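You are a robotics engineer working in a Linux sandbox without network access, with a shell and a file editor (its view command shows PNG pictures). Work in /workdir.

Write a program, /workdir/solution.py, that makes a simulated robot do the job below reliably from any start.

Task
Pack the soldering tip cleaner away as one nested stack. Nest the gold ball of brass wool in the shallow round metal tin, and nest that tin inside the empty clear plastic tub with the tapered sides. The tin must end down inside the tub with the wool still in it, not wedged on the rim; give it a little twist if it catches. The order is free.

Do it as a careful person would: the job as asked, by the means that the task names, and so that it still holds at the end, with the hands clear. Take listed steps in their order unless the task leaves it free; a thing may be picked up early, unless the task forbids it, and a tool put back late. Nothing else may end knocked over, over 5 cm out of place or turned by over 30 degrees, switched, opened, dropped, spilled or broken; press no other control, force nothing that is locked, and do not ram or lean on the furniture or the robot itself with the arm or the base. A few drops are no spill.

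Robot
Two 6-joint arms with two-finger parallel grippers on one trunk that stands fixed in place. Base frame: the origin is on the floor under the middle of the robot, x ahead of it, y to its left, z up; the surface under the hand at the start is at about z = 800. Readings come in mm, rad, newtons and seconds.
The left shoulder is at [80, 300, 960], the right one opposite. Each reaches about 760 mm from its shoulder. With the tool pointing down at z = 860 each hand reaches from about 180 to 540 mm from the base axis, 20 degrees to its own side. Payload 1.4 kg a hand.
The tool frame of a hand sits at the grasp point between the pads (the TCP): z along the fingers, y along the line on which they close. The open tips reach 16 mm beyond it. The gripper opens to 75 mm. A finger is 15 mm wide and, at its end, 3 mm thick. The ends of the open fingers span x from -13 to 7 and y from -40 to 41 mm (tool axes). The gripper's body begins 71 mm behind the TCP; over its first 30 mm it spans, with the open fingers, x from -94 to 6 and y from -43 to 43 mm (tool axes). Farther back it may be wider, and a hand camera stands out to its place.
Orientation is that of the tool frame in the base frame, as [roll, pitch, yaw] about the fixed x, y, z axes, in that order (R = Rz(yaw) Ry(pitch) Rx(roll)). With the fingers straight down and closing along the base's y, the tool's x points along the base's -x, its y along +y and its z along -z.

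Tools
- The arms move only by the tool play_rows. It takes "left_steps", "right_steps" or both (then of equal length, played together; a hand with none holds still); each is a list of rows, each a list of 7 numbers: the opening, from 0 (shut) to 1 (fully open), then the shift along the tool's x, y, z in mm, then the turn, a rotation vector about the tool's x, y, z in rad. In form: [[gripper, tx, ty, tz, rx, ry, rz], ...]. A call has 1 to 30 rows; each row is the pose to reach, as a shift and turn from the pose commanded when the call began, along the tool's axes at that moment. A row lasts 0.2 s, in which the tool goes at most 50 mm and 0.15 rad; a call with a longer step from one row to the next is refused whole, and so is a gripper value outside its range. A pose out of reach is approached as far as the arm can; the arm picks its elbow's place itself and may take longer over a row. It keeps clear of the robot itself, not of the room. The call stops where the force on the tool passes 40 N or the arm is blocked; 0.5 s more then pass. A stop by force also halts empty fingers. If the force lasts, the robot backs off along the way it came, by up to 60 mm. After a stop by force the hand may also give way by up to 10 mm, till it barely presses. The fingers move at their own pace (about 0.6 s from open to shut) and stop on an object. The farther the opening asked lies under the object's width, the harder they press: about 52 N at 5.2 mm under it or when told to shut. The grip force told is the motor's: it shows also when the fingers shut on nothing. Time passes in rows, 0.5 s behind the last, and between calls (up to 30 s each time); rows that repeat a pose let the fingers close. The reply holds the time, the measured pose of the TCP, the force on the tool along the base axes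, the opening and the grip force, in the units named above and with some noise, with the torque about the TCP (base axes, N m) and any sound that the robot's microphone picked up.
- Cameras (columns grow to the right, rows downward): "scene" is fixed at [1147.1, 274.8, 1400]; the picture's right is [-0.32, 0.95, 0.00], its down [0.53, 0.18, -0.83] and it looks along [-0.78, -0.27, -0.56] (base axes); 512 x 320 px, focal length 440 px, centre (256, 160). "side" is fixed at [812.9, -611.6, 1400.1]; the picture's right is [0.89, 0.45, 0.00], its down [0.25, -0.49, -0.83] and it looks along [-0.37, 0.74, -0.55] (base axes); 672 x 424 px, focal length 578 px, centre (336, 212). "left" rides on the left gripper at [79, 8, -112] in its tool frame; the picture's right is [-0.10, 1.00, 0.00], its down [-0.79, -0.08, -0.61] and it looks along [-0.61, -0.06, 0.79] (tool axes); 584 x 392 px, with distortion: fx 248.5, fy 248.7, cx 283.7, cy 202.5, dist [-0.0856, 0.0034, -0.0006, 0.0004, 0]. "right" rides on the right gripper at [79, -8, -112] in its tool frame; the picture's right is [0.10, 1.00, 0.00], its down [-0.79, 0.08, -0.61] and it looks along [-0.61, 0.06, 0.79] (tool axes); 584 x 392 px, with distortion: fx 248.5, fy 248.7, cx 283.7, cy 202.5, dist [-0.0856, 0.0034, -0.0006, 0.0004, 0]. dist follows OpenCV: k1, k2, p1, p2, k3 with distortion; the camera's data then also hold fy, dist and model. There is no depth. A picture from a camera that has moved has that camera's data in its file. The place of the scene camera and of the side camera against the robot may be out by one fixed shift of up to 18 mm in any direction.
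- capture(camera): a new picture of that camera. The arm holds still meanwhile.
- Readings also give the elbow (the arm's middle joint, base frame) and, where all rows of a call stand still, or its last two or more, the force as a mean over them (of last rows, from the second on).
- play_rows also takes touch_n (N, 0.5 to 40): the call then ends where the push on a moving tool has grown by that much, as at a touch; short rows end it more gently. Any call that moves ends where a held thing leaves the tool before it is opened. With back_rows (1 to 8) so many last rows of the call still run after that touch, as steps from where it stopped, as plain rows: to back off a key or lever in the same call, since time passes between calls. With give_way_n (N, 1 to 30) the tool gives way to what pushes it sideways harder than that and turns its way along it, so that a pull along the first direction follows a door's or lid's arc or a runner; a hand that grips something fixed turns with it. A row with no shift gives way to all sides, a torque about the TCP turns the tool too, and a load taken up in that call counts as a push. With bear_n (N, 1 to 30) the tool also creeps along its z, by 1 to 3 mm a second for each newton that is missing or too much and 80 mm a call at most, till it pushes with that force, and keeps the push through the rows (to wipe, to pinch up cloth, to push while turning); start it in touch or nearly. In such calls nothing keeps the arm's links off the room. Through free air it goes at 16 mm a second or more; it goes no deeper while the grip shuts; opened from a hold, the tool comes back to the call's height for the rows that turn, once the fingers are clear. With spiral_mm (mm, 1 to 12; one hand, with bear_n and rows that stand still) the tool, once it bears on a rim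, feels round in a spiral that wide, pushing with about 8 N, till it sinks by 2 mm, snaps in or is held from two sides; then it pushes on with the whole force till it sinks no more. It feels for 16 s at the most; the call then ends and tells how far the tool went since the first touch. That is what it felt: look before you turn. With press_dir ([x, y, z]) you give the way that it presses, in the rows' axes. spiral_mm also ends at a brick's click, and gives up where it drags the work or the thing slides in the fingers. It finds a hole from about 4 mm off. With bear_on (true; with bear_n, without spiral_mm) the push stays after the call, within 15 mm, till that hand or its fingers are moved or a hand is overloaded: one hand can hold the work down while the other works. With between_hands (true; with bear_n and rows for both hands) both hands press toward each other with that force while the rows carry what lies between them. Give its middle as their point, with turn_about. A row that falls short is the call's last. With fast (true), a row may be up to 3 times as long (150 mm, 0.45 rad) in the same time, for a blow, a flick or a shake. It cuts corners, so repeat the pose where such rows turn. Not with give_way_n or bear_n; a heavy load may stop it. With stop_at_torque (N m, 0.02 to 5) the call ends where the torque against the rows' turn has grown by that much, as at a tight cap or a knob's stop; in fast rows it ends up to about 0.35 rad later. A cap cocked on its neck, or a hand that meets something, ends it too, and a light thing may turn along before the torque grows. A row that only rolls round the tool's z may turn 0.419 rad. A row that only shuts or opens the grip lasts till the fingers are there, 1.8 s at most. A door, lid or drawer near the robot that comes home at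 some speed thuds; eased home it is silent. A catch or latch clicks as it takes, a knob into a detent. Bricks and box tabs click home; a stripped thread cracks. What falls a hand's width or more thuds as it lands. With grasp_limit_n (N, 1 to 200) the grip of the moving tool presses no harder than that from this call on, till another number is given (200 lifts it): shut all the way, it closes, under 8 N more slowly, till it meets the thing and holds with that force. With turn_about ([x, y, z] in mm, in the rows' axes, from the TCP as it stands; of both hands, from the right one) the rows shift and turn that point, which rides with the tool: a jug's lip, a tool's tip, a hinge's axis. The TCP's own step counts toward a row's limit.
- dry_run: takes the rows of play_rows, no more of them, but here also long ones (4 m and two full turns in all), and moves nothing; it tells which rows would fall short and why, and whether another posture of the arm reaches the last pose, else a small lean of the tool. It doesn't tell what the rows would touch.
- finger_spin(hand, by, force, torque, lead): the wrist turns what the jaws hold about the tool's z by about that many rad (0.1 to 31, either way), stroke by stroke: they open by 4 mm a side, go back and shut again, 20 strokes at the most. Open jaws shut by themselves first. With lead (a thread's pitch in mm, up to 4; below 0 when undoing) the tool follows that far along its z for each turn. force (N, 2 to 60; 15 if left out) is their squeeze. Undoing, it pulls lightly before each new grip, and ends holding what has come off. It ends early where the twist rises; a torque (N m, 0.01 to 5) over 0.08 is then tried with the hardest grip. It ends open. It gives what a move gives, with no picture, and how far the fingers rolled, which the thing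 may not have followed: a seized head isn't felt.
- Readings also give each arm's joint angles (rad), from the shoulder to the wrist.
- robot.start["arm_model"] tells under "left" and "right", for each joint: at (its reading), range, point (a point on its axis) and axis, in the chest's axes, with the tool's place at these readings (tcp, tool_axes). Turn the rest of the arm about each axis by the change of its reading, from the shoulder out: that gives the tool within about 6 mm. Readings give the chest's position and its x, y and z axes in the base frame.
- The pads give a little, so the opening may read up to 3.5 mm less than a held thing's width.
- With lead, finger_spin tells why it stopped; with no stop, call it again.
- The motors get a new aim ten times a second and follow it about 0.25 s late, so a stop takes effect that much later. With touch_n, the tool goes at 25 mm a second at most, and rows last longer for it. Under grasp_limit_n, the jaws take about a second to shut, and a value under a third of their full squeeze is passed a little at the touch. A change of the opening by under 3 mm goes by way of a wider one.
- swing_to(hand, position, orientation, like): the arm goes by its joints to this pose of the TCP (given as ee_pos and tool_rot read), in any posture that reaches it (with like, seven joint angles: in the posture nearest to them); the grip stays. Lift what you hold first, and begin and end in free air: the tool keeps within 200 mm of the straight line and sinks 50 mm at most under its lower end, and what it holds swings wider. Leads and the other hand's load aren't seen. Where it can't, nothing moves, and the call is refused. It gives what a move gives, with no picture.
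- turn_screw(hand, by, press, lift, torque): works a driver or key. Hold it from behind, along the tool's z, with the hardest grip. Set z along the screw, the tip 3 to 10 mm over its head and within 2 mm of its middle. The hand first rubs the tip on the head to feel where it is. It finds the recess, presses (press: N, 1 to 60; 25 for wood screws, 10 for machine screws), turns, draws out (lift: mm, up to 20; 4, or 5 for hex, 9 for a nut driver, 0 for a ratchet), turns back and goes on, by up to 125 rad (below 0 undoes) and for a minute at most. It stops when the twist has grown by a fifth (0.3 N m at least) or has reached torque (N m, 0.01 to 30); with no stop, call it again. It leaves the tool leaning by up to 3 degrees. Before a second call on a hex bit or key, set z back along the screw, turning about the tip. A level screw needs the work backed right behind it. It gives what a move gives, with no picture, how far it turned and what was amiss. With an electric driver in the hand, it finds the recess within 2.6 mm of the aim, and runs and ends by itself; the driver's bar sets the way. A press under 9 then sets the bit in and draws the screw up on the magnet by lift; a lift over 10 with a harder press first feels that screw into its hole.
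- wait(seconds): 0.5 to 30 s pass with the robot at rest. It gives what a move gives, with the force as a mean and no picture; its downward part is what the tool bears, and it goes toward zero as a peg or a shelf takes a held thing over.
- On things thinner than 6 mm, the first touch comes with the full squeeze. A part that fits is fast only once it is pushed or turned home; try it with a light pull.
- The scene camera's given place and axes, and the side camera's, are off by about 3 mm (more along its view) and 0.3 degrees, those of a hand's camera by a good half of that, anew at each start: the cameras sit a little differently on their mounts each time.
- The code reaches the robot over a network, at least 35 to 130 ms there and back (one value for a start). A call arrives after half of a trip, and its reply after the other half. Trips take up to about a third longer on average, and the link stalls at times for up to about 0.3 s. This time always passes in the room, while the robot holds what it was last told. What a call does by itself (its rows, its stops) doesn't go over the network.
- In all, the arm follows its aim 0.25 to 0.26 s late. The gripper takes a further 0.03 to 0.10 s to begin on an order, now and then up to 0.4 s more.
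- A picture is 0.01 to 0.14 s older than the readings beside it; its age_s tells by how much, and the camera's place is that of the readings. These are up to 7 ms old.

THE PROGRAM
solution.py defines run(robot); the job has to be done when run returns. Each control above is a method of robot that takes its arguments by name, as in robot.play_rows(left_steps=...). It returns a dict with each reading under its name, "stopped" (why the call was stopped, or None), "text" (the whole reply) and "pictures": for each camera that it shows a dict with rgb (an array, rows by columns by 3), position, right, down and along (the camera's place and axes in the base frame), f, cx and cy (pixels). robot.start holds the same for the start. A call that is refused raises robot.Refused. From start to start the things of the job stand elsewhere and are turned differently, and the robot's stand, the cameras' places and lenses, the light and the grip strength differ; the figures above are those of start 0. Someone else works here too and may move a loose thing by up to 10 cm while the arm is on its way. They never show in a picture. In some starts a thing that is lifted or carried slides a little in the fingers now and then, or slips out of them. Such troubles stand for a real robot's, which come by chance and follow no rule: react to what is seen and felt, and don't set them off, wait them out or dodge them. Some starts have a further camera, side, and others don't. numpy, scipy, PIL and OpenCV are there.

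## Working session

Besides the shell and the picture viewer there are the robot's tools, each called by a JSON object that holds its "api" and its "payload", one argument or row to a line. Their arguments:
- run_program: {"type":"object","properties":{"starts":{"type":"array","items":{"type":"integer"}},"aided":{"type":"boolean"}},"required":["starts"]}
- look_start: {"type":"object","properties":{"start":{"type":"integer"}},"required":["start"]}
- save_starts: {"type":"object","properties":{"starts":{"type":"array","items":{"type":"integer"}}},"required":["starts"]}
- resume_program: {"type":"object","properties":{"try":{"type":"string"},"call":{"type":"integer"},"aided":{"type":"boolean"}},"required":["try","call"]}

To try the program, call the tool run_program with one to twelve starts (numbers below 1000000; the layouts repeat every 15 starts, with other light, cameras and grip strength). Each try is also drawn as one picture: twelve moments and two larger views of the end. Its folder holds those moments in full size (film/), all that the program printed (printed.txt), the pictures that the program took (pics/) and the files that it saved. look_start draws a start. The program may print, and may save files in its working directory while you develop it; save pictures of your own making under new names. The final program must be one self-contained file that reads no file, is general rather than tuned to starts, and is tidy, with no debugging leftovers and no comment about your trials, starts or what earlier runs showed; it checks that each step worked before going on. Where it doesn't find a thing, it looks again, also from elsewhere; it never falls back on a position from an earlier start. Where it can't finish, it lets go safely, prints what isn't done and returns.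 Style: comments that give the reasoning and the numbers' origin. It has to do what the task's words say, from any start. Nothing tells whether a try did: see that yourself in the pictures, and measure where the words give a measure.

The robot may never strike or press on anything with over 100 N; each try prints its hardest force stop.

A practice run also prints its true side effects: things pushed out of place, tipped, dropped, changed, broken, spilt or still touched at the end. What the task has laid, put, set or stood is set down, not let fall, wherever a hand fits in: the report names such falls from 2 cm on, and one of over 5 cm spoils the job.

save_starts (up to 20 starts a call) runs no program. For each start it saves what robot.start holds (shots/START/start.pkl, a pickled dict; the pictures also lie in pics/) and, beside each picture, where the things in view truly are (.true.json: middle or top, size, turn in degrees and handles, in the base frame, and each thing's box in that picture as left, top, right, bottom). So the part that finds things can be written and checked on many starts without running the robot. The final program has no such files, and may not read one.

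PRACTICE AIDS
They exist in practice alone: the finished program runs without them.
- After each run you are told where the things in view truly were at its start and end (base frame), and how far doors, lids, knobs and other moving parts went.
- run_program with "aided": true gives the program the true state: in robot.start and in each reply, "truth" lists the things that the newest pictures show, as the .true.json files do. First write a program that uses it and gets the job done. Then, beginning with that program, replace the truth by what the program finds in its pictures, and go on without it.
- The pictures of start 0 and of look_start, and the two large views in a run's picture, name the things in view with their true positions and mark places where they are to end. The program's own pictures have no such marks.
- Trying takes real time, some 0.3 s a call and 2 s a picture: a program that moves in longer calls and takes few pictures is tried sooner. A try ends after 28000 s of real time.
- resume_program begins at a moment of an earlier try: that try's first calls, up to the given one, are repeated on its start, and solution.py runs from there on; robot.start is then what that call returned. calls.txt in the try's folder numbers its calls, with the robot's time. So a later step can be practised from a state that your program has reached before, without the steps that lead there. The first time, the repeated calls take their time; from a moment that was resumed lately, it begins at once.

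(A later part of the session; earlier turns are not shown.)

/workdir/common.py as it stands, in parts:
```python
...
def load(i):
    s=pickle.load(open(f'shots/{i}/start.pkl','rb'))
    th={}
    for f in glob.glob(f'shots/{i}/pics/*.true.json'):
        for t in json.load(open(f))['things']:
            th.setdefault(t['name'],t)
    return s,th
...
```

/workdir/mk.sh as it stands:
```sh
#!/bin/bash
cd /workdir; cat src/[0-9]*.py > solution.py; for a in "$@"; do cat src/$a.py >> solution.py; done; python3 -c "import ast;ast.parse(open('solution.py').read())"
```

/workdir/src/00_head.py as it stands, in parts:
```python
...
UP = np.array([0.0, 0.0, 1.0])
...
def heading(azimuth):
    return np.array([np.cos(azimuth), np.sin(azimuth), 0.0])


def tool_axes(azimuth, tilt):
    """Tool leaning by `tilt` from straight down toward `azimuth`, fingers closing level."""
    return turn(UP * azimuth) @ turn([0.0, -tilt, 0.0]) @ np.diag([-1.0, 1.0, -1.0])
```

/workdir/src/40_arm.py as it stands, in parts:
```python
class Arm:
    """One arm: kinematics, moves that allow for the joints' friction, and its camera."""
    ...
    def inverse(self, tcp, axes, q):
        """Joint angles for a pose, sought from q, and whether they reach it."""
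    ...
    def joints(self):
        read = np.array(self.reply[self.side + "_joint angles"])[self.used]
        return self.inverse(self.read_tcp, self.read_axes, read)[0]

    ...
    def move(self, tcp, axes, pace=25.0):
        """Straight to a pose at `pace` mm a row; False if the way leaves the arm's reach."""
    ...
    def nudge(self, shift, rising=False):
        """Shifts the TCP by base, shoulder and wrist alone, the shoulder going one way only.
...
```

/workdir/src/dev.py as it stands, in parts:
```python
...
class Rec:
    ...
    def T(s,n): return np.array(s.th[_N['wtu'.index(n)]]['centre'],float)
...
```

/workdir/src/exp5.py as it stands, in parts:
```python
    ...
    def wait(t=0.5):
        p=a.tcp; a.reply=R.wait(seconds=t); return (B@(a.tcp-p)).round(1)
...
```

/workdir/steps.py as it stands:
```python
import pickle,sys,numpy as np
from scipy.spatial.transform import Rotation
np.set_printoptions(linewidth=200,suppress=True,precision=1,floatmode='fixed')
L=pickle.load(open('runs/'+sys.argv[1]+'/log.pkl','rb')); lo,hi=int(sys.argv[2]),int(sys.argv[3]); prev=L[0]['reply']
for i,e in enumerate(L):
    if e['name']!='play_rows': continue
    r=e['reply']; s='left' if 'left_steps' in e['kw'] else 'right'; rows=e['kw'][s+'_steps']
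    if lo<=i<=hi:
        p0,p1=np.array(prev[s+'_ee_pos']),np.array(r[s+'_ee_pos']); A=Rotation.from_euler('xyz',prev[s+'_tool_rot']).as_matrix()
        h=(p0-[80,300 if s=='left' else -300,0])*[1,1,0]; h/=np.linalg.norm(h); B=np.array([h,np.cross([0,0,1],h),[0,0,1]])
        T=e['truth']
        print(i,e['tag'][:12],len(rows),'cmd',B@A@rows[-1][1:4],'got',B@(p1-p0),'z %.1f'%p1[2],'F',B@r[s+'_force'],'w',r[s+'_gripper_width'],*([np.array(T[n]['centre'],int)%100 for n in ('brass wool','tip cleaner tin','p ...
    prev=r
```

```bash
cd /workdir && grep -v "fit \|match\|search" runs/018_start0/notes.txt | cut -c1-190; echo; sed -n 1,200p runs/018_start1/notes.txt | awk '$1>95' | head -50 | cut -c1-170
```

```text
9 mount [ 1.3  2.5 -4.2]
35 PICKED wool right tilt 40 skew -0.0 tips up 12.3 fwd -1.3 lat 0.5 w 50.4 ool623,-120,813/0 tin630,0,812/0 tub642,123,824/0
67 TROUBLE aim the right arm cannot carry the wool that far ool619,-1,868/1 tin630,0,812/0 tub642,123,824/0
90 sunk False [6.2 2.1 1.2] ool629,-118,813/0 tin630,0,812/0 tub642,123,824/0
92 SET DOWN ool629,-118,813/0 tin630,0,812/0 tub642,123,824/0
101 mount [ 1.6  2.4 -4. ]
125 PICKED wool right tilt 40 skew -0.0 tips up 12.8 fwd -0.8 lat 0.8 w 50.4 ool629,-118,813/0 tin630,0,812/0 tub642,123,824/0
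127 TROUBLE aim the right arm cannot carry the wool that far ool624,-18,849/1 tin630,0,812/0 tub642,123,824/0
154 sunk False [6.  2.8 1.2] ool634,-116,813/0 tin630,0,812/0 tub642,123,824/0
156 SET DOWN ool634,-116,813/0 tin630,0,812/0 tub642,123,824/0
165 mount [ 1.   2.7 -4.1]
176 mount [-1.3  0.2  0.9]
208 PICKED wool right tilt 42 skew 0.4 tips up 11.6 fwd 0.7 lat 1.7 w 50.4 ool636,-119,813/0 tin630,0,812/0 tub642,123,824/0
222 TROUBLE aim the right arm cannot carry the wool that far ool620,7,875/1 tin630,0,812/0 tub642,123,824/0
245 sunk False [8.1 1.7 3. ] ool642,-113,813/1 tin630,0,812/0 tub642,123,824/0
247 SET DOWN ool642,-114,813/0 tin630,0,812/0 tub642,123,824/0
256 mount [ 1.1  3.1 -4.1]
281 PICKED wool right tilt 41 skew -0.4 tips up 11.9 fwd -0.7 lat -0.3 w 49.8 ool642,-113,813/0 tin630,0,812/0 tub642,123,824/0
336 TROUBLE aim the wool does not come to rest over the tin ool622,-3,858/1 tin630,0,812/0 tub642,123,824/0
355 sunk True [2.7 0.1 0.5] ool645,-111,813/1 tin630,0,812/0 tub642,123,824/0
357 SET DOWN ool645,-111,813/0 tin630,0,812/0 tub642,123,824/0
366 mount [ 1.1  2.9 -4.1]
392 PICKED wool right tilt 39 skew -0.0 tips up 11.6 fwd -0.4 lat 0.6 w 50.4 ool645,-111,813/0 tin630,0,812/0 tub642,123,824/0
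448 TROUBLE aim the wool does not come to rest over the tin ool612,-4,839/3 tin630,0,812/0 tub642,123,824/0
468 sunk False [4.8 2.1 1. ] ool649,-110,813/0 tin630,0,812/0 tub642,123,824/0
470 SET DOWN ool649,-110,813/0 tin630,0,812/0 tub642,123,824/0
479 mount [ 1.3  2.6 -4.3]
489 mount [-1.5  0.1  0.9]
517 PICKED wool right tilt 39 skew -0.0 tips up 10.7 fwd -1.7 lat 0.6 w 50.1 ool649,-111,813/0 tin630,0,812/0 tub642,123,824/0
524 TROUBLE locate the right arm was stopped: stopped in row 3 (right hand): the force on the tool passed its ool607,-19,839/3 tin630,0,812/0 tub642,123,824/0
550 sunk False [10.   2.6  1.5] ool657,-107,813/0 tin629,0,812/0 tub642,123,824/0
552 SET DOWN ool658,-107,813/0 tin629,0,812/0 tub642,123,824/0
561 mount [ 0.9  2.9 -3.9]
585 PICKED wool right tilt 41 skew 0.4 tips up 11.3 fwd -2.9 lat 1.3 w 50.4 ool660,-108,813/0 tin629,0,812/0 tub642,123,824/0
593 sunk True [-0.   0.5 -1.5] ool628,1,843/1 tin629,0,812/0 tub642,123,824/0
597 sunk True [ 0.4  0.1 -1.7] ool631,1,844/2 tin627,0,812/0 tub642,123,824/0
602 sunk True [-1.5 -0.1 -6.5] ool628,-2,838/0 tin627,0,812/0 tub642,123,824/0
602 aimed tips up 11.2 fwd -2.9 lat 1.3 w 50.4 ool628,-2,838/0 tin627,0,812/0 tub642,123,824/0
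606 sunk True [-1.1 -0.6 -2.1] ool628,-2,829/0 tin627,-2,812/0 tub642,123,824/0
614 RELEASED ool630,-3,817/0 tin630,-3,812/0 tub642,123,824/0
619 seated True ool630,-3,817/0 tin630,-3,812/0 tub642,123,824/0
644 PICKED full left tilt 44 skew 0.4 tips up 3.9 fwd -4.2 lat -0.7 w 59.1 ool629,-1,817/0 tin629,-1,813/0 tub642,123,824/0
653 sunk True [0.4 0.3 1.4] ool643,124,878/1 tin643,124,873/1 tub642,123,824/0
657 sunk True [-0.3 -0.5 -2.5] ool643,125,872/1 tin643,124,868/1 tub642,123,824/0
657 aimed tips up 4.0 fwd -4.1 lat -0.7 w 59.1 ool643,125,872/1 tin643,124,868/1 tub642,123,824/0
664 sunk True [-0.5 -0.2 -3.3] ool643,124,845/3 tin643,124,840/3 tub642,123,824/0
671 RELEASED ool639,126,821/0 tin639,126,816/0 tub639,124,824/0
673 seated True ool639,126,821/0 tin639,126,816/0 tub639,124,824/0
676 END ool639,126,821/0 tin639,126,816/0 tub639,124,824/0

96    fit locate full [-3.8 -1.9  4.2] [-1.  -0.2] 0.29 1.0
99    fit pick full [-3.  -2.6  4.4] [-0.7  0.8] 0.34 1.0
101    fit pick full [-0.8 -3.7  4.2] [-1.2  0.6] 0.31 1.0
109    fit pick full [-0.9 -4.5  4. ] [-0.5  0.9] 0.31 1.0
116    fit pick full [-0.5 -4.5  3.8] [-1.5  0.9] 0.32 1.0
118    fit pick full [-0.1 -4.6  1.7] [-1.   1.1] 0.26 0.99
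118 PICKED full left tilt 34 skew 0.0 tips up 10.9 fwd -0.5 lat 2.3 w 58.1 ool609,34,817/0 tin609,34,813/0 tub642,173,824/0
122    match 0.70 [-2  2]
122    fit aim full [ 0.5 -1.4  3.8] [ 2.4 -1.2] 0.36 0.99
122    fit aim tub [ 1.4 -1.2  4.6] [ 0.2 -0.3] 0.31 1.0
126    match 0.99 [0 0]
126    fit aim tub [ 2.7 -1.9  4.1] [0.1 0.1] 0.31 1.0
128 sunk True [ -1.1   0.7 -10.7] ool645,174,861/1 tin644,174,856/1 tub642,173,824/0
129    match 0.98 [0 0]
129    fit aim tub [ 3.2 -3.   4. ] [0.5 0. ] 0.3 1.0
130 sunk True [ 0.9 -1.1 -7.8] ool648,173,863/0 tin647,173,859/0 tub642,173,824/0
130 aimed tips up 9.4 fwd -0.4 lat 2.2 w 57.8 ool648,173,863/0 tin647,173,859/0 tub642,173,824/0
139 sunk True [ 1.6 -0.6 -3. ] ool648,172,833/2 tin648,173,828/2 tub648,172,824/0
145 RELEASED ool646,173,821/0 tin647,173,816/0 tub648,173,824/0
147    fit locate tub [ -2.7 -19.3  24.1] [ 0.2 -0.2] 0.08 0.9
147   search 1 tub 0.12 [ 69.7 -25.5   4. ]
147    fit locate tub [ 33.9 -13.5  24.8] [1.3 0.5] 0.21 0.96
149    fit locate tub [-2.9 -5.5  2.2] [0.6 0.7] 0.39 0.61
149    fit work full [-11.2 -10.2  14.7] [-0.6  0.3] 0.13 0.74
149   search 1 full 0.1 [ 8.1 -5.5  2.5]
149    fit work full [-1.3  7.3 14.1] [-0.9 -1.5] 0.14 0.77
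149 TROUBLE work the tin is not down in the tub with the wool in it ool646,173,821/0 tin647,173,816/0 tub648,173,824/0
158 mount [ 0.5 -2.1  0.2]
158   search 4 wool 0.12 [  54. -188.   -5.]
158   search 4 tin 0.16 [ 123.  -255.5   -0.6]
158   search 4 full 0.09 [  8.  -18.   -0.6]
158   search 4 tub 0.19 [-10.5  -0.5   2.6]
168 mount [ 0.  -1.7 -2.1]
168   search 4 wool 0.18 [ 4.  -5.5 -5. ]
168   search 4 tin 0.13 [ 123.  -238.    -0.6]
168   search 4 full 0.08 [ 3.   2.  -0.6]
168   search 4 tub 0.13 [-5.5 -8.   2.6]
172    fit locate wool [15.5 -7.3  9.5] [ 0.1 -0.5] 0.21 0.39
172   search 1 wool 0.11 [-6. -8. -5.]
172    fit locate wool [-37.8   5.9  25.6] [ 0.3 -0.9] 0.17 0.96
174    fit locate wool [ 27.6 -18.3   2. ] [-0.8 -2.9] 0.2 0.35
174   search 1 wool 0.08 [-8.5 -8.  -5. ]
174    fit locate wool [-34.1  17.9  19.4] [0.1 0.3] 0.15 0.87
176    fit locate wool [-0.4 -5.5 19.9] [1. 2.] 0.24 0.37
176   search 1 wool 0.13 [ 1.5 -3.  -5. ]
176    fit locate wool [37.9 -3.1 -7.1] [-0.2  0.9] 0.22 0.53
176 TROUBLE locate the wool is out of sight ool646,173,821/0 tin647,173,816/0 tub648,173,824/0
185 mount [-0.3 -2.8  0.7]
185   search 4 wool 0.12 [  64. -193.   -5.]
185   search 4 tin 0.13 [ -39.5 -465.5   -0.6]
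```

```bash
cd /workdir && grep -v "fit \|search" runs/018_start4/notes.txt | head -36| cut -c1-170; echo; head -50 runs/018_start5/notes.txt | cut -c1-170
```

```text
9 mount [ 0.1  0.8 -0.3]
19 mount [ 0.1 -3.5 -4.8]
44 PICKED wool right tilt 47 skew -0.0 tips up 10.4 fwd 2.6 lat -2.3 w 49.0 ool680,-75,813/0 tin630,50,812/0 tub642,173,824/0
47    match 0.80 [0 0]
48 sunk True [-0.5 -1.1 -5.3] ool632,51,840/1 tin630,50,812/0 tub642,173,824/0
49    match 0.80 [0 0]
49 sunk True [ 0.  -0.6 -6. ] ool631,50,838/1 tin630,50,812/0 tub642,173,824/0
49 aimed tips up 10.3 fwd 2.8 lat -2.3 w 49.0 ool631,50,838/1 tin630,50,812/0 tub642,173,824/0
51 sunk False [ 3.2  1.  16.1] ool635,52,848/0 tin631,50,812/0 tub642,173,824/0
54    match 0.78 [0 0]
57 sunk True [0.8 0.1 6.4] ool629,52,853/1 tin631,50,812/0 tub642,173,824/0
58    match 0.78 [0 0]
61 sunk True [-0.2  1.8  5.8] ool630,49,851/1 tin631,50,812/0 tub642,173,824/0
62    match 0.80 [0 0]
68 sunk True [-0.3 -1.  -3.8] ool629,49,841/2 tin631,50,812/0 tub642,173,824/0
68 aimed tips up 10.3 fwd 3.0 lat -2.3 w 49.0 ool629,49,841/2 tin631,50,812/0 tub642,173,824/0
70 sunk True [-0.4 -0.6 -1.9] ool629,49,828/3 tin630,49,812/0 tub642,173,824/0
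76 RELEASED ool630,49,817/0 tin630,49,812/0 tub642,173,824/0
78 seated True ool630,49,817/0 tin630,49,812/0 tub642,173,824/0
109 PICKED full left tilt 38 skew 0.0 tips up 3.7 fwd -3.3 lat -0.5 w 59.1 ool630,50,817/0 tin630,50,813/0 tub642,173,824/0
114    match 0.74 [0 0]
120 sunk True [-0.8 -0.1 -0.1] ool641,177,876/0 tin641,177,871/0 tub642,173,824/0
121    match 0.71 [0 0]
123 sunk True [-0.3  0.8 -1.5] ool641,175,873/0 tin641,175,869/0 tub642,173,824/0
123 aimed tips up 3.7 fwd -3.3 lat -0.5 w 59.1 ool641,175,873/0 tin641,175,869/0 tub642,173,824/0
130 sunk True [ 0.3  0.7 -0.8] ool642,174,846/1 tin642,174,841/1 tub643,173,824/0
137 RELEASED ool640,174,867/2 tin641,175,863/2 tub643,174,870/2
143 TROUBLE locate the tub is out of sight ool547,123,915/3 tin547,123,910/3 tub549,123,918/3
152 mount [ 0.6 -3.2 -4.9]
162 mount [ 0.3  0.3 -1. ]
168 TROUBLE locate the wool is out of sight ool388,300,925/20 tin386,300,921/20 tub391,300,927/20
177 mount [-0.5  0.9 -0.2]
187 mount [-0.1 -3.8 -5.4]
195 TROUBLE locate the wool is out of sight ool386,300,922/20 tin384,300,918/20 tub388,300,924/20
204 mount [-0.3  1.  -0.9]
214 mount [ 0.1 -3.6 -5. ]

9 mount [ 2.2  0.2 -3.7]
9   search 4 wool 0.32 [ 2.  -5.5  3. ]
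9   search 4 tin 0.23 [  3.  -10.    3.4]
9   search 4 full 0.1 [  95.5 -182.5    3.4]
9   search 4 tub 0.13 [  0.5 -10.5   2.6]
19 mount [-0.5 -2.7  1.3]
19   search 4 wool 0.28 [-5.5  2.   3. ]
19   search 4 tin 0.36 [-4.5 -2.5  3.4]
19   search 4 full 0.1 [  55.5 -150.     3.4]
19   search 4 tub 0.15 [-4.5 -5.5  2.6]
23    fit locate tin [6.1 2.1 1.8] [-0.8 -0. ] 0.36 0.89
25    fit locate wool [ 4.3 -2.4  1.4] [-0.9  1.2] 0.38 0.99
28    fit pick wool [ 2.4 -0.3  3.3] [-0.9  0.2] 0.34 1.0
30    fit pick wool [ 1.5 -0.8  3.5] [-1.6 -0.2] 0.31 0.99
35    fit pick wool [ 1.3 -0.3  3. ] [-0.9  0.2] 0.32 0.99
43    fit pick wool [2.8 0.6 2.1] [-1.3  0.1] 0.34 0.99
45    fit pick wool [1.4 0.1 3.2] [-2.   0.1] 0.3 0.95
45 PICKED wool right tilt 48 skew -0.0 tips up 10.2 fwd -1.4 lat 0.4 w 49.0 ool665,-47,813/1 tin572,135,812/0 tub692,173,824/0
49    match 0.70 [0 0]
49    fit aim tin [4.2 2.1 4.4] [-1.3 -0.9] 0.39 0.77
52 sunk True [ 0.5  0.8 -4.4] ool572,136,840/1 tin572,135,812/0 tub692,173,824/0
53    match 0.70 [0 0]
53    fit aim tin [4.8 2.5 4.7] [-1.5 -0.4] 0.31 1.0
53 sunk True [-0.1  0.4 -4.7] ool572,136,840/1 tin572,135,812/0 tub692,173,824/0
53 aimed tips up 10.2 fwd -1.3 lat 0.4 w 49.0 ool572,136,840/1 tin572,135,812/0 tub692,173,824/0
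59 sunk True [-2.5 -1.7 -0.3] ool570,134,831/3 tin568,133,812/0 tub692,173,824/0
66 RELEASED ool512,47,813/180 tin573,131,813/0 tub692,173,824/0
68    fit locate full [ 6.8 -1.7  4.2] [-0.8  0.7] 0.4 0.31
68   search 1 full 0.0 [-116.2 -113.5    4.7]
68    fit locate full [-116.2 -113.5    4.7] [0. 0.] 0.0 1.0
70    fit locate full [ 2.8 -0.9  1.4] [0.1 0.5] 0.38 0.33
70   search 1 full 0.0 [-116.2 -113.5    4.7]
70    fit locate full [-115.3 -113.5    2.4] [-0.   0.1] 0.0 0.98
72    fit locate full [8.4 2.4 2.9] [-0.7 -0.4] 0.37 0.3
72   search 1 full 0.0 [-116.2 -113.5    4.7]
72    fit locate full [-115.1 -123.4   -2.3] [0. 0.] 0.01 0.78
72 TROUBLE locate the tin with the wool is out of sight ool512,47,813/180 tin573,131,812/0 tub692,173,824/0
81 mount [ 1.8  0.3 -3.9]
81   search 4 wool 0.07 [ 263. -102.    3.]
81   search 4 tin 0.22 [-0.5 -3.5  3.4]
81   search 4 full 0.05 [ -10.5 -201.     3.4]
81   search 4 tub 0.12 [ 3.  -5.5  2.6]
91 mount [-0.9 -2.9  0.9]
91   search 4 wool 0.08 [ 63.  -79.5   3. ]
91   search 4 tin 0.37 [-3.  -6.   3.4]
91   search 4 full 0.09 [ -18.  -163.5    3.4]
91   search 4 tub 0.14 [-2.  -5.5  2.6]
93    fit locate tin [ 0.4 -1.   2. ] [-0.4 -0.3] 0.43 1.0
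95    fit locate wool [ 51.4 -59.7  26.9] [1.2 1.2] 0.14 0.44
95   search 1 wool 0.06 [ 55.5 -94.5   3. ]
```

```bash
cd /workdir && python3 steps.py 018_start5 46 68 x; echo; python3 steps.py 018_start0 36 68 x;  awk '$1>35 && $1<68' runs/018_start0/notes.txt | cut -c1-120
```

```text
46 aim 7 cmd [-0.7  0.4 60.8] got [-4.1  0.5 38.5] z 868.2 F [-0.2 -0.0 -1.8] w 49.0 [61 52 51] [72 35 12] [92 73 24]
47 aim 2 cmd [0.1 0.0 7.8] got [ 0.4 -0.2 10.6] z 878.8 F [ 6.5  0.7 -1.4] w 49.0 [61 52 62] [72 35 12] [92 73 24]
48 aim 18 cmd [-10.5 200.7 -19.7] got [ -6.8 200.4  -1.9] z 876.9 F [-8.8 -3.2 -0.9] w 49.0 [74 35 60] [72 35 12] [92 73 24]
50 aim 2 cmd [-1.5  1.3 -5.0] got [-1.0  1.1 -3.0] z 873.9 F [-4.4  0.4  0.1] w 49.0 [73 35 57] [72 35 12] [92 73 24]
51 aim 2 cmd [ 0.2 -0.0 -4.5] got [ -3.7   0.8 -12.7] z 861.2 F [-15.9  -0.0  -1.3] w 49.0 [69 33 44] [72 35 12] [92 73 24]
52 aim 2 cmd [ 2.6 -0.1 -0.0] got [ 4.3 -0.2 -3.0] z 858.2 F [ 5.5 -0.9  0.2] w 49.0 [72 36 40] [72 35 12] [92 73 24]
54 lower_into 2 cmd [-0.0 -0.0 -3.7] got [ 0.0 -0.1  3.7] z 861.9 F [-7.4  0.0 -0.4] w 49.0 [73 36 44] [72 35 12] [92 73 24]
55 lower_into 2 cmd [-0.0 -0.0 -5.0] got [ 0.1  0.3 -9.4] z 852.5 F [ 3.3 -0.2  0.7] w 49.0 [72 36 35] [72 35 12] [92 73 24]
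56 lower_into 2 cmd [ 0.0 -0.0 -2.0] got [1.3 0.1 5.0] z 857.5 F [ 0.3 -0.8 -0.6] w 49.0 [73 37 40] [72 35 12] [92 73 24]
57 lower_into 2 cmd [-7.7  0.2 -7.6] got [ -8.1   0.0 -11.4] z 846.1 F [-6.9 -0.1 -0.2] w 49.0 [67 31 28] [68 33 12] [92 73 24]
58 lower_into 2 cmd [ 1.3 -0.0 -1.1] got [ 1.6 -0.2 -0.4] z 845.7 F [1.2 0.8 0.5] w 49.0 [68 33 28] [68 33 12] [92 73 24]
59 lower_into 2 cmd [ 3.0 -0.1  0.0] got [ 2.6 -0.1  3.1] z 848.8 F [-8.2 -0.8 -0.2] w 49.0 [70 34 31] [68 33 12] [92 73 24]
60 release 3 cmd [0.0 0.0 0.0] got [ -1.3   0.1 -10.5] z 838.3 F [ 7.4 -0.0  0.2] w 57.2 [69 32 17] [68 32 12] [92 73 24]
61 release 2 cmd [-6.3  0.2  7.5] got [-7.7  0.7  9.0] z 847.3 F [-10.7   0.2   0.4] w 57.2 [63 27 27] [62 28 22] [92 73 24]
62 release 3 cmd [0.0 0.0 0.0] got [0.3 0.1 0.7] z 848.0 F [-2.3 -0.1 -0.2] w 57.2 [63 27 27] [62 28 22] [92 73 24]
63 release 3 cmd [0.0 0.0 0.0] got [-0.1  0.1  0.0] z 848.0 F [-2.3  0.2  0.4] w 57.2 [63 27 27] [62 28 22] [92 73 24]
64 release 7 cmd [ 0.6  0.1 42.9] got [-1.3 -0.6 30.6] z 878.6 F [-1.6  0.9 -1.6] w 57.2 [62 27 55] [61 27 51] [92 73 24]
65 release 3 cmd [ 0.2  0.0 12.3] got [ 0.7  0.5 19.5] z 898.1 F [-4.7  0.2 -1.4] w 57.2 [62 27 75] [62 28 71] [92 73 24]
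66 release 3 cmd [0.0 0.0 0.0] got [ 0.3 -0.3  0.4] z 898.5 F [ 0.2 -0.7  0.5] w 75.0 [12 47 13] [73 31 13] [92 73 24]
67 locate 5 cmd [-101.4   -0.5   56.8] got [-99.8   1.0  52.8] z 951.3 F [6.9 0.1 0.5] w 75.0 [12 47 13] [73 31 12] [92 73 24]

36 aim 8 cmd [ 1.3 -0.1 63.9] got [ 0.4 -0.3 48.9] z 886.5 F [ 6.3  0.3 -1.5] w 50.4 [24 80 61] [30  0 12] [42 23 24]
37 aim 2 cmd [-0.0 -0.0  2.2] got [-0.0 -0.4  0.3] z 886.8 F [ 3.1  0.4 -2.7] w 50.4 [25 80 61] [30  0 12] [42 23 24]
38 aim 12 cmd [ 41.6 116.2 -17.4] got [ 49.8 113.9  15.7] z 902.5 F [-7.8 -1.7  1.8] w 50.4 [12 87 39] [30  0 12] [42 23 24]
40 locate 5 cmd [-85.7   2.8  54.0] got [-92.1   3.7  19.7] z 922.2 F [13.8 -0.5  0.7] w 50.4 [75 69 20] [30  0 12] [42 23 24]
42 locate 4 cmd [ 7.0 63.8 29.4] got [ 5.3 65.8 38.3] z 960.5 F [ 7.8  0.6 -0.7] w 50.4 [29 16 34] [30  0 12] [42 23 24]
44 aim 12 cmd [ 68.3 -74.7 -89.6] got [ 79.6 -75.7 -57.5] z 903.0 F [-10.1   2.5  -0.7] w 50.4 [14 96 38] [30  0 12] [42 23 24]
46 locate 4 cmd [-87.2   4.3  53.4] got [-94.5   2.9  20.9] z 923.9 F [12.6  0.6  1.5] w 50.4 [76 76 43] [30  0 12] [42 23 24]
48 locate 4 cmd [ 7.6 67.4 27.6] got [ 8.5 66.4 33.9] z 957.8 F [ 2.9  0.4 -0.8] w 50.4 [29 21 31] [30  0 12] [42 23 24]
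50 aim 12 cmd [ 63.4 -77.9 -85.3] got [ 68.5 -77.3 -64.2] z 893.6 F [-15.0   2.3  -1.5] w 50.4 [10 95 39] [30  0 12] [42 23 24]
52 locate 2 cmd [ 1.4 -0.0 19.0] got [-1.2 -0.1 -0.3] z 893.3 F [10.6  0.3  1.0] w 50.4 [19  0 65] [30  0 12] [42 23 24]
53 locate 2 cmd [0.0 0.0 3.2] got [-0.1  0.3 15.2] z 908.5 F [ 3.8 -0.1 -0.8] w 50.4 [19  0 81] [30  0 12] [42 23 24]
54 locate 4 cmd [-78.7   2.9  45.5] got [-81.0   2.9  25.8] z 934.3 F [13.5  0.3  1.5] w 50.4 [77 79 56] [30  0 12] [42 23 24]
56 locate 4 cmd [ 3.4 67.7  2.9] got [ 3.1 66.2 21.9] z 956.2 F [-6.8 -1.3 -3.5] w 50.4 [27 20 31] [30  0 12] [42 23 24]
58 aim 12 cmd [ 65.2 -79.3 -70.5] got [ 66.5 -78.1 -70.4] z 885.8 F [-13.2   2.4  -2.9] w 50.4 [11 96 41] [30  0 12] [42 23 24]
60 locate 3 cmd [ 1.4 -0.0 26.5] got [-0.4 -0.7 11.8] z 897.6 F [ 8.9 -0.3  0.7] w 50.4 [18 99 69] [30  0 12] [42 23 24]
61 locate 4 cmd [-75.0   3.7  49.4] got [-75.3   3.6  48.0] z 945.6 F [12.7  0.4  2.5] w 50.4 [74 78 54] [30  0 12] [42 23 24]
63 locate 4 cmd [ 0.5 67.2 -7.7] got [ 0.2 65.5  8.5] z 954.1 F [-11.0  -2.1  -1.6] w 50.4 [27 20 29] [30  0 12] [42 23 24]
65 aim 12 cmd [ 65.4 -78.2 -69.4] got [ 65.1 -77.8 -71.8] z 882.3 F [-16.0   4.1  -2.0] w 50.4 [15 98 48] [30  0 12] [42 23 24]
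67 aim 3 cmd [ 1.5 -0.0 26.7] got [ 1.0 -0.0 14.3] z 896.6 F [15.5  0.3  0.5] w 50.4 [19 99 68] [30  0 12] [42 23 24]
68 set_down 12 cmd [ -60.1 -106.9   -7.7] got [ -59.5 -106.7   -7.3] z 889.3 F [ 6.6 -1.2 -0.2] w 50.4 [22 81 63] [30  0 12] [42 23 24]
39    match 0.91 [0 0]
39    fit aim tin [ 7.8 -0.6 17.3] [-1.1  0.4] 0.08 0.33
39   search 1 tin 0.08 [96.6 -3.2  5.5]
39    fit aim tin [95.5 -3.3  5.2] [-0.9 -0.3] 0.08 0.97
41    match 0.83 [0 0]
41    fit locate tin [-24.4 -11.    3.9] [0.1 1.2] 0.21 0.63
41   search 1 tin 0.17 [-53.4 -25.7   5.5]
41    fit locate tin [-25.8 -12.3 -21.7] [1.2 1.3] 0.44 1.0
43    match 0.78 [0 0]
43    fit locate tin [-1.5  7.2  5.8] [-0.2 -0.7] 0.4 1.0
45    match 0.89 [0 0]
45    fit aim tin [ 8.9  4.6 14.3] [-0.   0.3] 0.08 0.3
45   search 1 tin 0.07 [ 91.  -25.3   5.8]
45    fit aim tin [ 84.8 -20.6  10.9] [-0.8  0.1] 0.08 0.86
47    match 0.79 [0 0]
47    fit locate tin [-6.7 17.2  9.4] [ 0.5 -0.5] 0.08 1.0
47   search 1 tin 0.13 [-66.5  44.7   5.8]
47    fit locate tin [-74.6  40.3  16.7] [ 0.7 -2.1] 0.19 0.89
49    match 0.76 [0 0]
49    fit locate tin [-4.1  6.2  7.1] [-0.1 -0.6] 0.4 1.0
51    match 0.87 [0 0]
51    fit aim tin [18.9 10.4  3.2] [0.4 0.5] 0.13 0.3
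51   search 1 tin 0.07 [113.4 -68.8   7.1]
51    fit aim tin [121.5 -71.8   4.4] [0.3 1.5] 0.12 0.66
55    match 0.70 [0 0]
55    fit locate tin [ 3.8  6.4 26.2] [ 0.4 -0.3] 0.06 1.0
55   search 1 tin 0.13 [-66.6  51.2   7.1]
55    fit locate tin [-57.1  67.   -2.5] [0.2 0.4] 0.18 0.84
57    match 0.75 [0 0]
57    fit locate tin [-4.6  6.6  5.7] [ 0.4 -0.7] 0.41 1.0
59    match 0.84 [0 0]
59    fit aim tin [12.4  7.8 -2.9] [ 0.4 -0.6] 0.13 0.3
59   search 1 tin 0.11 [ 15.4 116.6   5.7]
59    fit aim tin [ 13.  116.1   7.9] [ 0.9 -1.3] 0.13 1.0
62    match 0.66 [0 0]
62    fit locate tin [-14.3   7.4  32.1] [ 1.4 -0.7] 0.1 0.66
62   search 1 tin 0.15 [-62.1 -38.4   5.7]
62    fit locate tin [-28.3 -16.6 -23.4] [ 0.1 -0.5] 0.28 1.0
64    match 0.77 [0 0]
64    fit locate tin [-4.5  7.   5.1] [-0.1 -1.3] 0.41 1.0
66    match 0.83 [0 0]
66    fit aim tin [ 8.7  4.1 10.4] [-1.7  0.2] 0.32 0.97
67 TROUBLE aim the right arm cannot carry the wool that far ool619,-1,868/1 tin630,0,812/0 tub642,123,824/0
```

```bash
cd /workdir && python3 steps.py 018_start4 45 70 x; echo; python3 steps.py 018_start4 90 137 x;  awk '$1>85 && $1<110' runs/018_start4/notes.txt | cut -c1-120
```

```text
45 aim 8 cmd [ 0.4  0.4 65.8] got [-0.9 -0.1 48.2] z 878.4 F [ 8.1  0.2 -0.5] w 49.0 [79 25 60] [30 50 12] [42 73 24]
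46 aim 13 cmd [ -2.9 133.3 -21.4] got [ -0.5 133.1  -8.1] z 870.3 F [ 0.6 -0.7 -1.3] w 49.0 [29 48 50] [30 50 12] [42 73 24]
48 aim 2 cmd [ 5.4  1.4 -0.7] got [  2.8   1.0 -11.3] z 859.0 F [ 8.1 -0.2 -1.9] w 49.0 [32 51 40] [30 50 12] [42 73 24]
50 lower_into 2 cmd [ 0.0 -0.0 -3.2] got [ 0.5  0.0 -1.6] z 857.4 F [ 6.0  0.5 -1.1] w 49.0 [32 51 37] [30 50 12] [42 73 24]
51 lower_into 2 cmd [ 0.0 -0.0 -2.6] got [ 2.5 -0.3  9.6] z 867.0 F [-4.6 -0.5 -1.1] w 49.0 [35 52 48] [31 50 12] [42 73 24]
52 aim 4 cmd [ 8.2 -0.0 53.0] got [10.3  0.1 54.3] z 921.3 F [ 2.8 -1.1  0.5] w 49.0 [44 58  2] [31 50 12] [42 73 24]
53 aim 5 cmd [-11.1   0.8 -36.0] got [-15.7   1.7 -47.0] z 874.3 F [-12.0   0.4  -2.0] w 49.0 [29 52 55] [31 50 12] [42 73 24]
55 aim 2 cmd [ 2.3 -4.8 -1.8] got [ 7.0 -2.1 14.1] z 888.4 F [-6.1  0.5  1.0] w 49.0 [35 56 70] [31 50 12] [42 73 24]
56 aim 2 cmd [-7.9  0.1 -8.6] got [-12.8   0.7 -27.6] z 860.8 F [ 7.0 -0.1  0.1] w 49.0 [23 49 41] [31 50 12] [42 73 24]
57 aim 2 cmd [ 4.5 -0.1  1.0] got [ 5.9 -0.8 11.0] z 871.8 F [ 0.4 -0.4 -0.2] w 49.0 [29 52 53] [31 50 12] [42 73 24]
59 aim 2 cmd [-6.4 -2.0 -6.8] got [-7.1 -0.3 -8.2] z 863.6 F [-14.7   1.1  -0.1] w 49.0 [23 48 45] [31 50 12] [42 73 24]
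60 aim 2 cmd [ 3.2 -1.8  0.1] got [ 3.8 -3.0 -1.3] z 862.3 F [-2.2  1.1  0.0] w 49.0 [27 47 43] [31 50 12] [42 73 24]
61 aim 2 cmd [ 2.2  4.0 -0.0] got [3.3 2.5 7.7] z 870.0 F [-5.3  0.8  0.7] w 49.0 [30 49 51] [31 50 12] [42 73 24]
63 aim 2 cmd [-0.0 -0.0 -2.4] got [ -1.5  -0.3 -12.0] z 858.0 F [3.8 0.7 0.2] w 49.0 [29 48 38] [31 50 12] [42 73 24]
64 aim 2 cmd [ 0.8  0.8 -0.0] got [3.1 0.2 9.0] z 867.0 F [-5.6  0.3  0.6] w 49.0 [32 50 48] [31 50 12] [42 73 24]
65 aim 2 cmd [-8.3  0.1 -5.6] got [-7.4  0.4 -4.8] z 862.2 F [4.4 0.3 1.7] w 49.0 [25 46 43] [31 50 12] [42 73 24]
66 aim 2 cmd [ 0.8 -0.0 -1.5] got [ 0.8  0.5 -1.7] z 860.5 F [-10.1  -0.9   0.2] w 49.0 [25 46 42] [31 50 12] [42 73 24]
67 aim 2 cmd [ 3.0 -0.1  0.0] got [ 2.2 -0.8 -0.5] z 860.0 F [-6.4 -0.5 -0.4] w 49.0 [27 48 41] [31 50 12] [42 73 24]
68 aim 2 cmd [ 1.9 -0.0  0.0] got [ 1.7 -0.1  0.2] z 860.2 F [-6.6  0.7  0.0] w 49.0 [29 49 41] [31 50 12] [42 73 24]
69 lower_into 2 cmd [ 0.7 -0.0 -4.1] got [ 0.5  0.5 -3.8] z 856.4 F [-5.2  0.4  0.9] w 49.0 [29 49 37] [31 50 12] [42 73 24]
70 lower_into 2 cmd [-0.0 -0.0 -2.6] got [-0.1 -0.2 -8.3] z 848.1 F [ 9.0 -1.0 -0.9] w 49.0 [29 49 28] [30 49 12] [42 73 24]

90 pick 2 cmd [ 5.7 -1.2 -3.7] got [ 4.8 -0.4 -2.8] z 855.2 F [1.5 0.4 2.3] w 75.0 [30 49 17] [30 49 12] [42 73 24]
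91 pick 2 cmd [ 0.9 -0.9 -5.0] got [ 0.9 -0.6 -7.5] z 847.7 F [1.1 0.0 0.8] w 75.0 [30 49 17] [30 49 12] [42 73 24]
92 pick 2 cmd [-0.0  0.0 -2.6] got [ 1.9  0.2 -0.8] z 846.9 F [-2.5  0.7  1.1] w 75.0 [30 49 17] [30 49 12] [42 73 24]
93 pick 2 cmd [-7.6 -0.0 -5.0] got [-7.8 -0.6 -9.2] z 837.7 F [ 4.8 -0.7  1.5] w 75.0 [30 49 17] [30 49 12] [42 73 24]
94 pick 2 cmd [ 2.9  0.0 -0.0] got [1.7 0.2 0.1] z 837.8 F [0.5 0.2 0.7] w 75.0 [30 49 17] [30 49 12] [42 73 24]
95 pick 2 cmd [3.0 0.0 0.0] got [ 3.1 -0.0 -3.9] z 833.9 F [ 3.2 -0.3  0.9] w 75.0 [30 49 17] [30 49 12] [42 73 24]
97 pick 2 cmd [ 3.0 -1.0 -4.2] got [ 2.2 -0.0 -3.4] z 830.5 F [-2.2  1.2  0.3] w 75.0 [30 49 17] [30 49 12] [42 73 24]
98 pick 2 cmd [ 1.8 -1.0 -2.9] got [ 2.9 -1.0 -1.5] z 829.0 F [-2.5 -0.0  0.2] w 75.0 [30 49 17] [30 49 12] [42 73 24]
99 pick 2 cmd [-0.0  0.0 -2.3] got [-0.3 -0.6 -1.3] z 827.7 F [-2.7  0.2 -0.6] w 75.0 [30 49 17] [30 49 12] [42 73 24]
100 pick 2 cmd [ 0.0  0.0 -2.0] got [-0.1 -0.0 -0.2] z 827.5 F [-3.9 -0.2  0.2] w 75.0 [30 49 17] [30 49 12] [42 73 24]
101 pick 2 cmd [-0.0  0.0 -2.0] got [ 0.2 -0.0  0.0] z 827.5 F [-4.2  0.5  0.4] w 75.0 [30 49 17] [30 49 12] [42 73 24]
102 pick 2 cmd [ 0.0  0.0 -2.0] got [-0.4 -0.3 -1.8] z 825.7 F [-6.2 -0.5  1.3] w 75.0 [30 49 17] [30 49 12] [42 73 24]
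103 pick 2 cmd [-0.0  0.0 -2.0] got [ 1.9 -0.1 -2.9] z 822.8 F [9.7 0.1 0.6] w 75.0 [30 49 17] [30 49 12] [42 73 24]
104 pick 2 cmd [-5.5  6.8 -2.4] got [-7.6  3.2 -9.1] z 813.7 F [-13.1  -0.8  -0.3] w 75.0 [30 49 17] [30 49 12] [42 73 24]
105 pick 2 cmd [10.0 -2.5  3.3] got [10.0 -0.7  1.9] z 815.6 F [11.4 -0.1 -0.3] w 75.0 [30 49 17] [30 49 12] [42 73 24]
106 pick 2 cmd [-5.8 -1.5 -2.7] got [-6.0 -0.6 -4.2] z 811.4 F [ 2.5 -0.1 -0.1] w 75.0 [30 49 17] [30 49 12] [42 73 24]
108 pick 3 cmd [0.0 0.0 0.0] got [0.4 0.1 0.1] z 811.5 F [0.6 0.5 0.4] w 59.1 [30 50 17] [30 50 13] [42 73 24]
110 aim 10 cmd [-0.2  0.0 75.0] got [-4.8 -0.1 62.6] z 874.1 F [-1.2  0.1 -1.5] w 59.1 [25 52 79] [26 51 75] [42 73 24]
111 aim 3 cmd [0.1 0.0 8.9] got [0.3 0.3 5.4] z 879.5 F [ 1.1  0.2 -2.5] w 59.1 [25 52 85] [26 51 80] [42 73 24]
112 aim 2 cmd [ 0.0 -0.0  3.5] got [0.6 0.1 4.8] z 884.3 F [ 5.6 -0.5 -0.9] w 59.1 [26 51 89] [26 51 85] [42 73 24]
113 aim 12 cmd [-46.1 120.0   3.9] got [-44.3 117.2   5.2] z 889.5 F [-2.7 -1.2 -2.5] w 59.1 [38 77 97] [38 77 92] [42 73 24]
115 aim 2 cmd [  0.8  -4.1 -19.9] got [ 2.3 -0.2  0.5] z 890.0 F [0.2 0.2 1.4] w 59.1 [41 77 98] [41 77 93] [42 73 24]
116 aim 2 cmd [ 1.4 -1.0 -5.0] got [ 0.3 -1.0 -8.0] z 882.0 F [0.9 0.1 0.5] w 59.1 [41 77 90] [41 77 85] [42 73 24]
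117 aim 2 cmd [ 1.1  0.0 -5.0] got [ 1.1 -0.3 -3.1] z 878.9 F [0.1 0.9 1.5] w 59.1 [42 77 87] [42 77 82] [42 73 24]
118 aim 2 cmd [-0.0  0.0 -4.5] got [-0.7  0.2 -8.9] z 870.0 F [-7.1  0.5 -0.8] w 59.1 [41 77 77] [41 77 73] [42 73 24]
119 aim 2 cmd [-0.0  0.0 -2.0] got [0.0 0.0 0.1] z 870.1 F [-1.3  0.5 -0.2] w 59.1 [41 77 78] [41 77 73] [42 73 24]
120 aim 2 cmd [-0.0  0.0 -2.0] got [ 0.3 -0.3 -2.1] z 868.0 F [-4.1  0.2  0.4] w 59.1 [41 77 76] [41 77 71] [42 73 24]
122 aim 2 cmd [ 0.9 -1.9 -0.0] got [ 0.5 -0.6 -2.0] z 866.0 F [-7.5  0.4 -0.8] w 59.1 [41 76 73] [41 76 69] [42 73 24]
123 aim 2 cmd [-0.0 -1.4 -0.0] got [-0.0 -0.8  0.0] z 866.0 F [-4.6 -0.9 -1.4] w 59.1 [41 75 73] [41 75 69] [42 73 24]
124 lower_into 2 cmd [-0.1  0.0 -5.0] got [ 1.9 -0.1 -0.4] z 865.6 F [-0.4  0.5 -0.1] w 59.1 [43 75 73] [43 75 69] [42 73 24]
125 lower_into 2 cmd [-5.2  0.0 -6.7] got [-6.1 -1.0 -9.6] z 856.0 F [-0.8  0.9  1.8] w 59.1 [37 75 63] [37 75 59] [42 73 24]
126 lower_into 2 cmd [ 3.8  0.0 -4.7] got [ 1.4 -0.6 -4.9] z 851.1 F [-8.4  0.2  0.3] w 59.1 [38 74 58] [38 74 54] [42 73 24]
127 lower_into 2 cmd [ 2.8  5.3 -4.7] got [ 3.9  3.1 -4.9] z 846.2 F [-3.5 -0.7  0.5] w 59.1 [42 74 53] [42 74 49] [42 73 24]
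128 lower_into 2 cmd [-0.0 -2.4 -2.8] got [ 0.4 -1.5 -3.4] z 842.8 F [-2.7 -0.3 -0.8] w 59.1 [43 74 50] [43 74 45] [42 73 24]
129 lower_into 2 cmd [-4.4  0.0 -3.5] got [-1.7 -0.3 -2.0] z 840.8 F [-3.0  0.2  0.3] w 59.1 [41 74 48] [41 74 44] [42 73 24]
130 lower_into 2 cmd [ 2.8 -0.0 -0.8] got [ 1.1  0.5 -2.1] z 838.7 F [-0.2 -0.0 -0.2] w 58.9 [42 74 46] [42 74 41] [43 73 24]
131 release 3 cmd [0.0 0.0 0.0] got [ 0.4 -0.3 -0.2] z 838.5 F [ 1.4  0.3 -0.2] w 59.5 [43 74 45] [43 74 40] [44 73 24]
132 release 2 cmd [ 1.9 -0.1 26.4] got [-3.9 -0.0  4.3] z 842.8 F [ 0.4 -0.4 -2.4] w 59.5 [39 74 48] [39 75 44] [39 74 27]
133 release 2 cmd [ 0.0 -0.0  2.8] got [ 2.0 -0.1  7.8] z 850.6 F [-0.2  0.7 -1.5] w 59.5 [41 74 56] [41 74 52] [42 74 35]
134 release 3 cmd [0.0 0.0 0.0] got [0.1 0.0 0.2] z 850.8 F [ 2.1 -0.3 -0.1] w 59.2 [41 74 56] [41 74 52] [42 74 35]
135 release 3 cmd [0.0 0.0 0.0] got [ 0.0 -0.5  0.1] z 850.9 F [ 2.5  0.4 -1.0] w 59.5 [41 74 56] [41 74 52] [42 74 36]
136 release 5 cmd [ 0.3 -0.1 32.1] got [ 0.4  0.9 32.2] z 883.1 F [ 5.0  0.5 -1.9] w 59.5 [41 74 89] [41 74 85] [43 74 69]
137 release 3 cmd [0.0 0.0 0.0] got [0.1 0.1 1.4] z 884.5 F [ 8.3  0.8 -0.4] w 60.4 [40 74 67] [41 75 63] [43 74 70]
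87    fit pick full [-0.1 -1.1  2.1] [-1.1  0.8] 0.35 1.0
89    fit pick full [ 1.1 -2.8  2.9] [-0.9  0.7] 0.35 1.0
96    fit pick full [ 3.2 -4.9  2.7] [-1.9  1.2] 0.35 1.0
107    fit pick full [ 3.4 -3.9  1.8] [-2.1  1.4] 0.29 0.98
109    fit pick full [ 7.  -5.9 -1.7] [-0.5  0.6] 0.31 0.98
109 PICKED full left tilt 38 skew 0.0 tips up 3.7 fwd -3.3 lat -0.5 w 59.1 ool630,50,817/0 tin630,50,813/0 tub642,173,82
```

```bash
cd /workdir && cat > solution.py <<'E'
import numpy as np
def run(robot):
    def show(r):
        t=r['truth']; t=t['things'] if isinstance(t,dict) else t
        w=[x['centre'] for x in t if x['name']=='brass wool']
        print(round(r['time'],2),r['right_ee_pos'],np.round(r['right_joint angles'],3)[[1,3,4]],w,r['right_force'])
    show(robot.start)
    for i in range(14): show(robot.wait(seconds=0.5))
E
sed -n 37,44p runs/018_start0/calls.txt
```

```text
37 47.1 s play_rows
38 50.1 s play_rows
39 50.2 s capture
40 52.7 s play_rows
41 52.8 s capture
42 55.6 s play_rows
43 55.7 s capture
44 59.1 s play_rows
```

{"api": "resume_program", "payload": {
  "try": "018_start0",
  "call": 38,
  "aided": true
}}

```text
start 0: the program ran to its end; ended at 65 s after 14 calls; force stops 1, the hardest at 40 N; side effects: brass wool is still touched; picture: runs/019_start0/film.png
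truly, at the start (base frame, mm): brass wool middle [623.0, -120.0, 813.0], turned -136.0 degrees; tip cleaner tin middle [630.0, 0.0, 812.0], turned -90.0 degrees; plastic tub middle [642.0, 123.0, 824.0], turned -137.0 degrees; rechargeable battery middle [508.0, 326.0, 828.0], turned -15.0 degrees; rechargeable battery middle [510.0, 348.0, 828.0], turned -38.0 degrees; cross-head terminal screw middle [523.0, -256.0, 828.0], turned to 0.0 degrees (shut 0.0, open 340.0); rechargeable battery middle [511.0, 369.0, 828.0], turned -61.0 degrees; cleaning brush middle [515.0, -380.0, 817.0], turned -78.0 degrees; stripped wire middle [531.0, -257.0, 817.0], turned -7.0 degrees; rechargeable battery middle [513.0, 391.0, 828.0], turned -84.0 degrees; terminal block middle [525.0, -240.0, 813.0], turned -97.0 degrees; battery rack middle [512.0, 380.0, 808.0], turned -94.0 degrees; slotted terminal screw middle [527.0, -224.0, 828.0], turned to 0.0 degrees (shut 0.0, open 340.0); repair form pad middle [529.0, 226.0, 803.0], turned -97.0 degrees; rechargeable battery middle [514.0, 412.0, 828.0], turned -107.0 degrees; stripped wire middle [535.0, -225.0, 817.0], turned -7.0 degrees
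truly, at the end (base frame, mm): brass wool middle [621.0, -8.0, 846.0], turned -126.0 degrees; tip cleaner tin middle [630.0, 0.0, 812.0], turned -90.0 degrees; plastic tub middle [642.0, 123.0, 824.0], turned -137.0 degrees; sooted glass fuse middle [596.0, -58.0, 803.0], turned -55.0 degrees; lamp driver board middle [525.0, -10.0, 809.0], turned -71.0 degrees; rechargeable battery middle [508.0, 326.0, 828.0], turned -15.0 degrees; rechargeable battery middle [510.0, 348.0, 828.0], turned -38.0 degrees; radio board middle [535.0, -115.0, 809.0], turned -114.0 degrees; rechargeable battery middle [511.0, 369.0, 828.0], turned -61.0 degrees; pouch zip middle [742.0, -87.0, 817.0], slid to 0.0 (shut 0.0, open 110.0); rechargeable battery middle [513.0, 391.0, 828.0], turned -84.0 degrees; battery rack middle [512.0, 380.0, 808.0], turned -94.0 degrees; precision screwdriver middle [744.0, 59.0, 805.0], turned -134.0 degrees; repair form pad middle [529.0, 226.0, 803.0], turned -97.0 degrees; rechargeable battery middle [514.0, 412.0, 828.0], turned -107.0 degrees; hair straightener middle [787.0, 11.0, 808.0], turned -142.0 degrees
truly, parts that move: cross-head terminal screw turns from 0 (shut) to 340 (open) degrees: 0 at the start, 0 to 0 on the way, 0 at the end; slotted terminal screw turns from 0 (shut) to 340 (open) degrees: 0 at the start, 0 to 0 on the way, 0 at the end; pouch zip slides from 0 (shut) to 110 (open) mm: 0 at the start, 0 to 0 on the way, 0 at the end
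50.1 [626.3, 3.2, 902.6] [1.227 0.34  0.838] [[612.0, -13.0, 839.0]] [-7.0, -3.9, 1.4]
51.2 [629.6, 5.0, 909.9] [1.203 0.374 0.801] [[612.0, -13.0, 838.0]] [-20.3, -10.9, 0.3]
52.1 [620.9, -0.7, 875.8] [1.215 0.447 0.791] [[617.0, -11.0, 840.0]] [11.5, 6.4, -1.2]
53.2 [620.4, -0.9, 875.0] [1.216 0.449 0.791] [[621.0, -9.0, 845.0]] [10.6, 6.2, -0.3]
54.3 [620.4, -0.9, 875.1] [1.216 0.449 0.791] [[621.0, -9.0, 845.0]] [10.5, 6.2, 0.0]
55.3 [620.3, -0.9, 875.1] [1.216 0.449 0.791] [[621.0, -9.0, 845.0]] [11.8, 5.5, -0.4]
56.4 [620.3, -0.9, 875.2] [1.215 0.449 0.791] [[621.0, -9.0, 845.0]] [10.6, 5.5, 0.1]
57.5 [620.3, -0.9, 875.2] [1.215 0.449 0.791] [[621.0, -9.0, 845.0]] [10.5, 5.2, -0.8]
58.5 [620.3, -0.9, 875.3] [1.215 0.45  0.791] [[621.0, -9.0, 845.0]] [10.5, 5.2, -0.5]
59.6 [620.3, -0.9, 875.3] [1.215 0.45  0.791] [[621.0, -9.0, 846.0]] [9.9, 5.4, -0.4]
60.7 [620.2, -0.9, 875.4] [1.215 0.45  0.791] [[621.0, -9.0, 846.0]] [10.1, 5.2, 0.3]
61.8 [620.2, -0.9, 875.5] [1.215 0.45  0.791] [[621.0, -9.0, 846.0]] [10.5, 5.2, 0.9]
62.8 [620.2, -0.9, 875.5] [1.213 0.45  0.791] [[621.0, -8.0, 846.0]] [9.7, 5.5, 0.4]
63.9 [620.3, -0.8, 875.5] [1.213 0.45  0.791] [[621.0, -8.0, 846.0]] [9.0, 5.2, 0.5]
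65.0 [620.3, -0.8, 875.5] [1.213 0.452 0.791] [[621.0, -8.0, 846.0]] [10.6, 3.4, -1.2]
```

```bash
cd /workdir && python3 - <<'E'
import pickle,numpy as np
for run,idx in (('018_start5',range(46,61)),('018_start4',range(45,70)),('018_start0',(36,38,40,42,44,50,58,65)),('017_start3',range(45,56)),('017_start1',range(35,45)),('018_start2',range(30,60)),('018_start6',range(30,60))):
    L=pickle.load(open(f'runs/{run}/log.pkl','rb'))
    print(run,[ (L[i]['reply'][('left' if 'left_steps' in L[i]['kw'] else 'right')+'_joint angles'][3]) for i in idx if L[i]['name']=='play_rows'])
E
cat > src/exp8.py <<'E'

def run(robot):
    arm=Arm(robot,'right'); az=0.5; axes=tool_axes(az,0.7)
    def watch(tag):
        P=[];T=[]
        for i in range(9):
            r=robot.capture(camera='right'); p=r['pictures']['right']; P.append(p['position']); T.append(r.get('time',0))
        P=np.array(P); print(tag,'elbow %.2f'%arm.joints()[2],'z',(P[:,2]-P[:,2].mean()).round(0).astype(int),'dt %.2f'%((T[-1]-T[0])/8))
    for e in (0.9,0.75,0.62,0.5,0.4):
        arm.move(arm.base+heading(az)*540+UP*930,axes)
        r=540
        while arm.inverse(arm.base+heading(az)*r+UP*930,axes,arm.home)[0][2]>e: r+=1
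        try:
            arm.move(arm.base+heading(az)*r+UP*930,axes,pace=12); watch(f'r {r}')
            arm.nudge(-UP*5);arm.nudge(-UP*5); watch('   nudged')
        except Trouble as t: print(t)
E
./mk.sh exp8
```

```text
018_start5 [0.922, 0.93, 0.518, 0.499, 0.527, 0.515, 0.499, 0.522, 0.475, 0.503, 0.497, 0.468, 0.476]
018_start4 [0.831, 0.365, 0.408, 0.417, 0.391, 0.332, 0.461, 0.396, 0.449, 0.415, 0.442, 0.435, 0.414, 0.436, 0.41, 0.407, 0.387, 0.393, 0.393, 0.386]
018_start0 [1.253, 0.34, 1.23, 1.241, 0.48, 0.529, 0.562, 0.599]
017_start3 [1.218, 1.216, 1.21, 0.283, 0.55, 0.529, 0.529, 0.562]
017_start1 [0.796, 0.792, 0.796, 0.545, 0.496, 0.518, 0.534, 0.534, 0.539]
018_start2 [0.62, 0.599, 0.609, 0.675, 0.661, 0.663, 0.674, 0.672, 0.67, 0.695, 0.681, 0.681, 0.681, 0.672, 0.688, 0.684, 0.691, 0.691, 0.663, 0.658, 1.309, 1.688, 1.833, 1.63, 1.895]
018_start6 [1.236, 1.237, 1.239, 1.237, 1.237, 1.239, 0.466, 0.426, 0.429, 0.403, 0.445, 0.422, 0.429, 0.442, 0.443, 0.438, 0.436, 0.431, 0.394, 0.433, 0.424, 0.415, 0.436, 1.189, 1.623]
```

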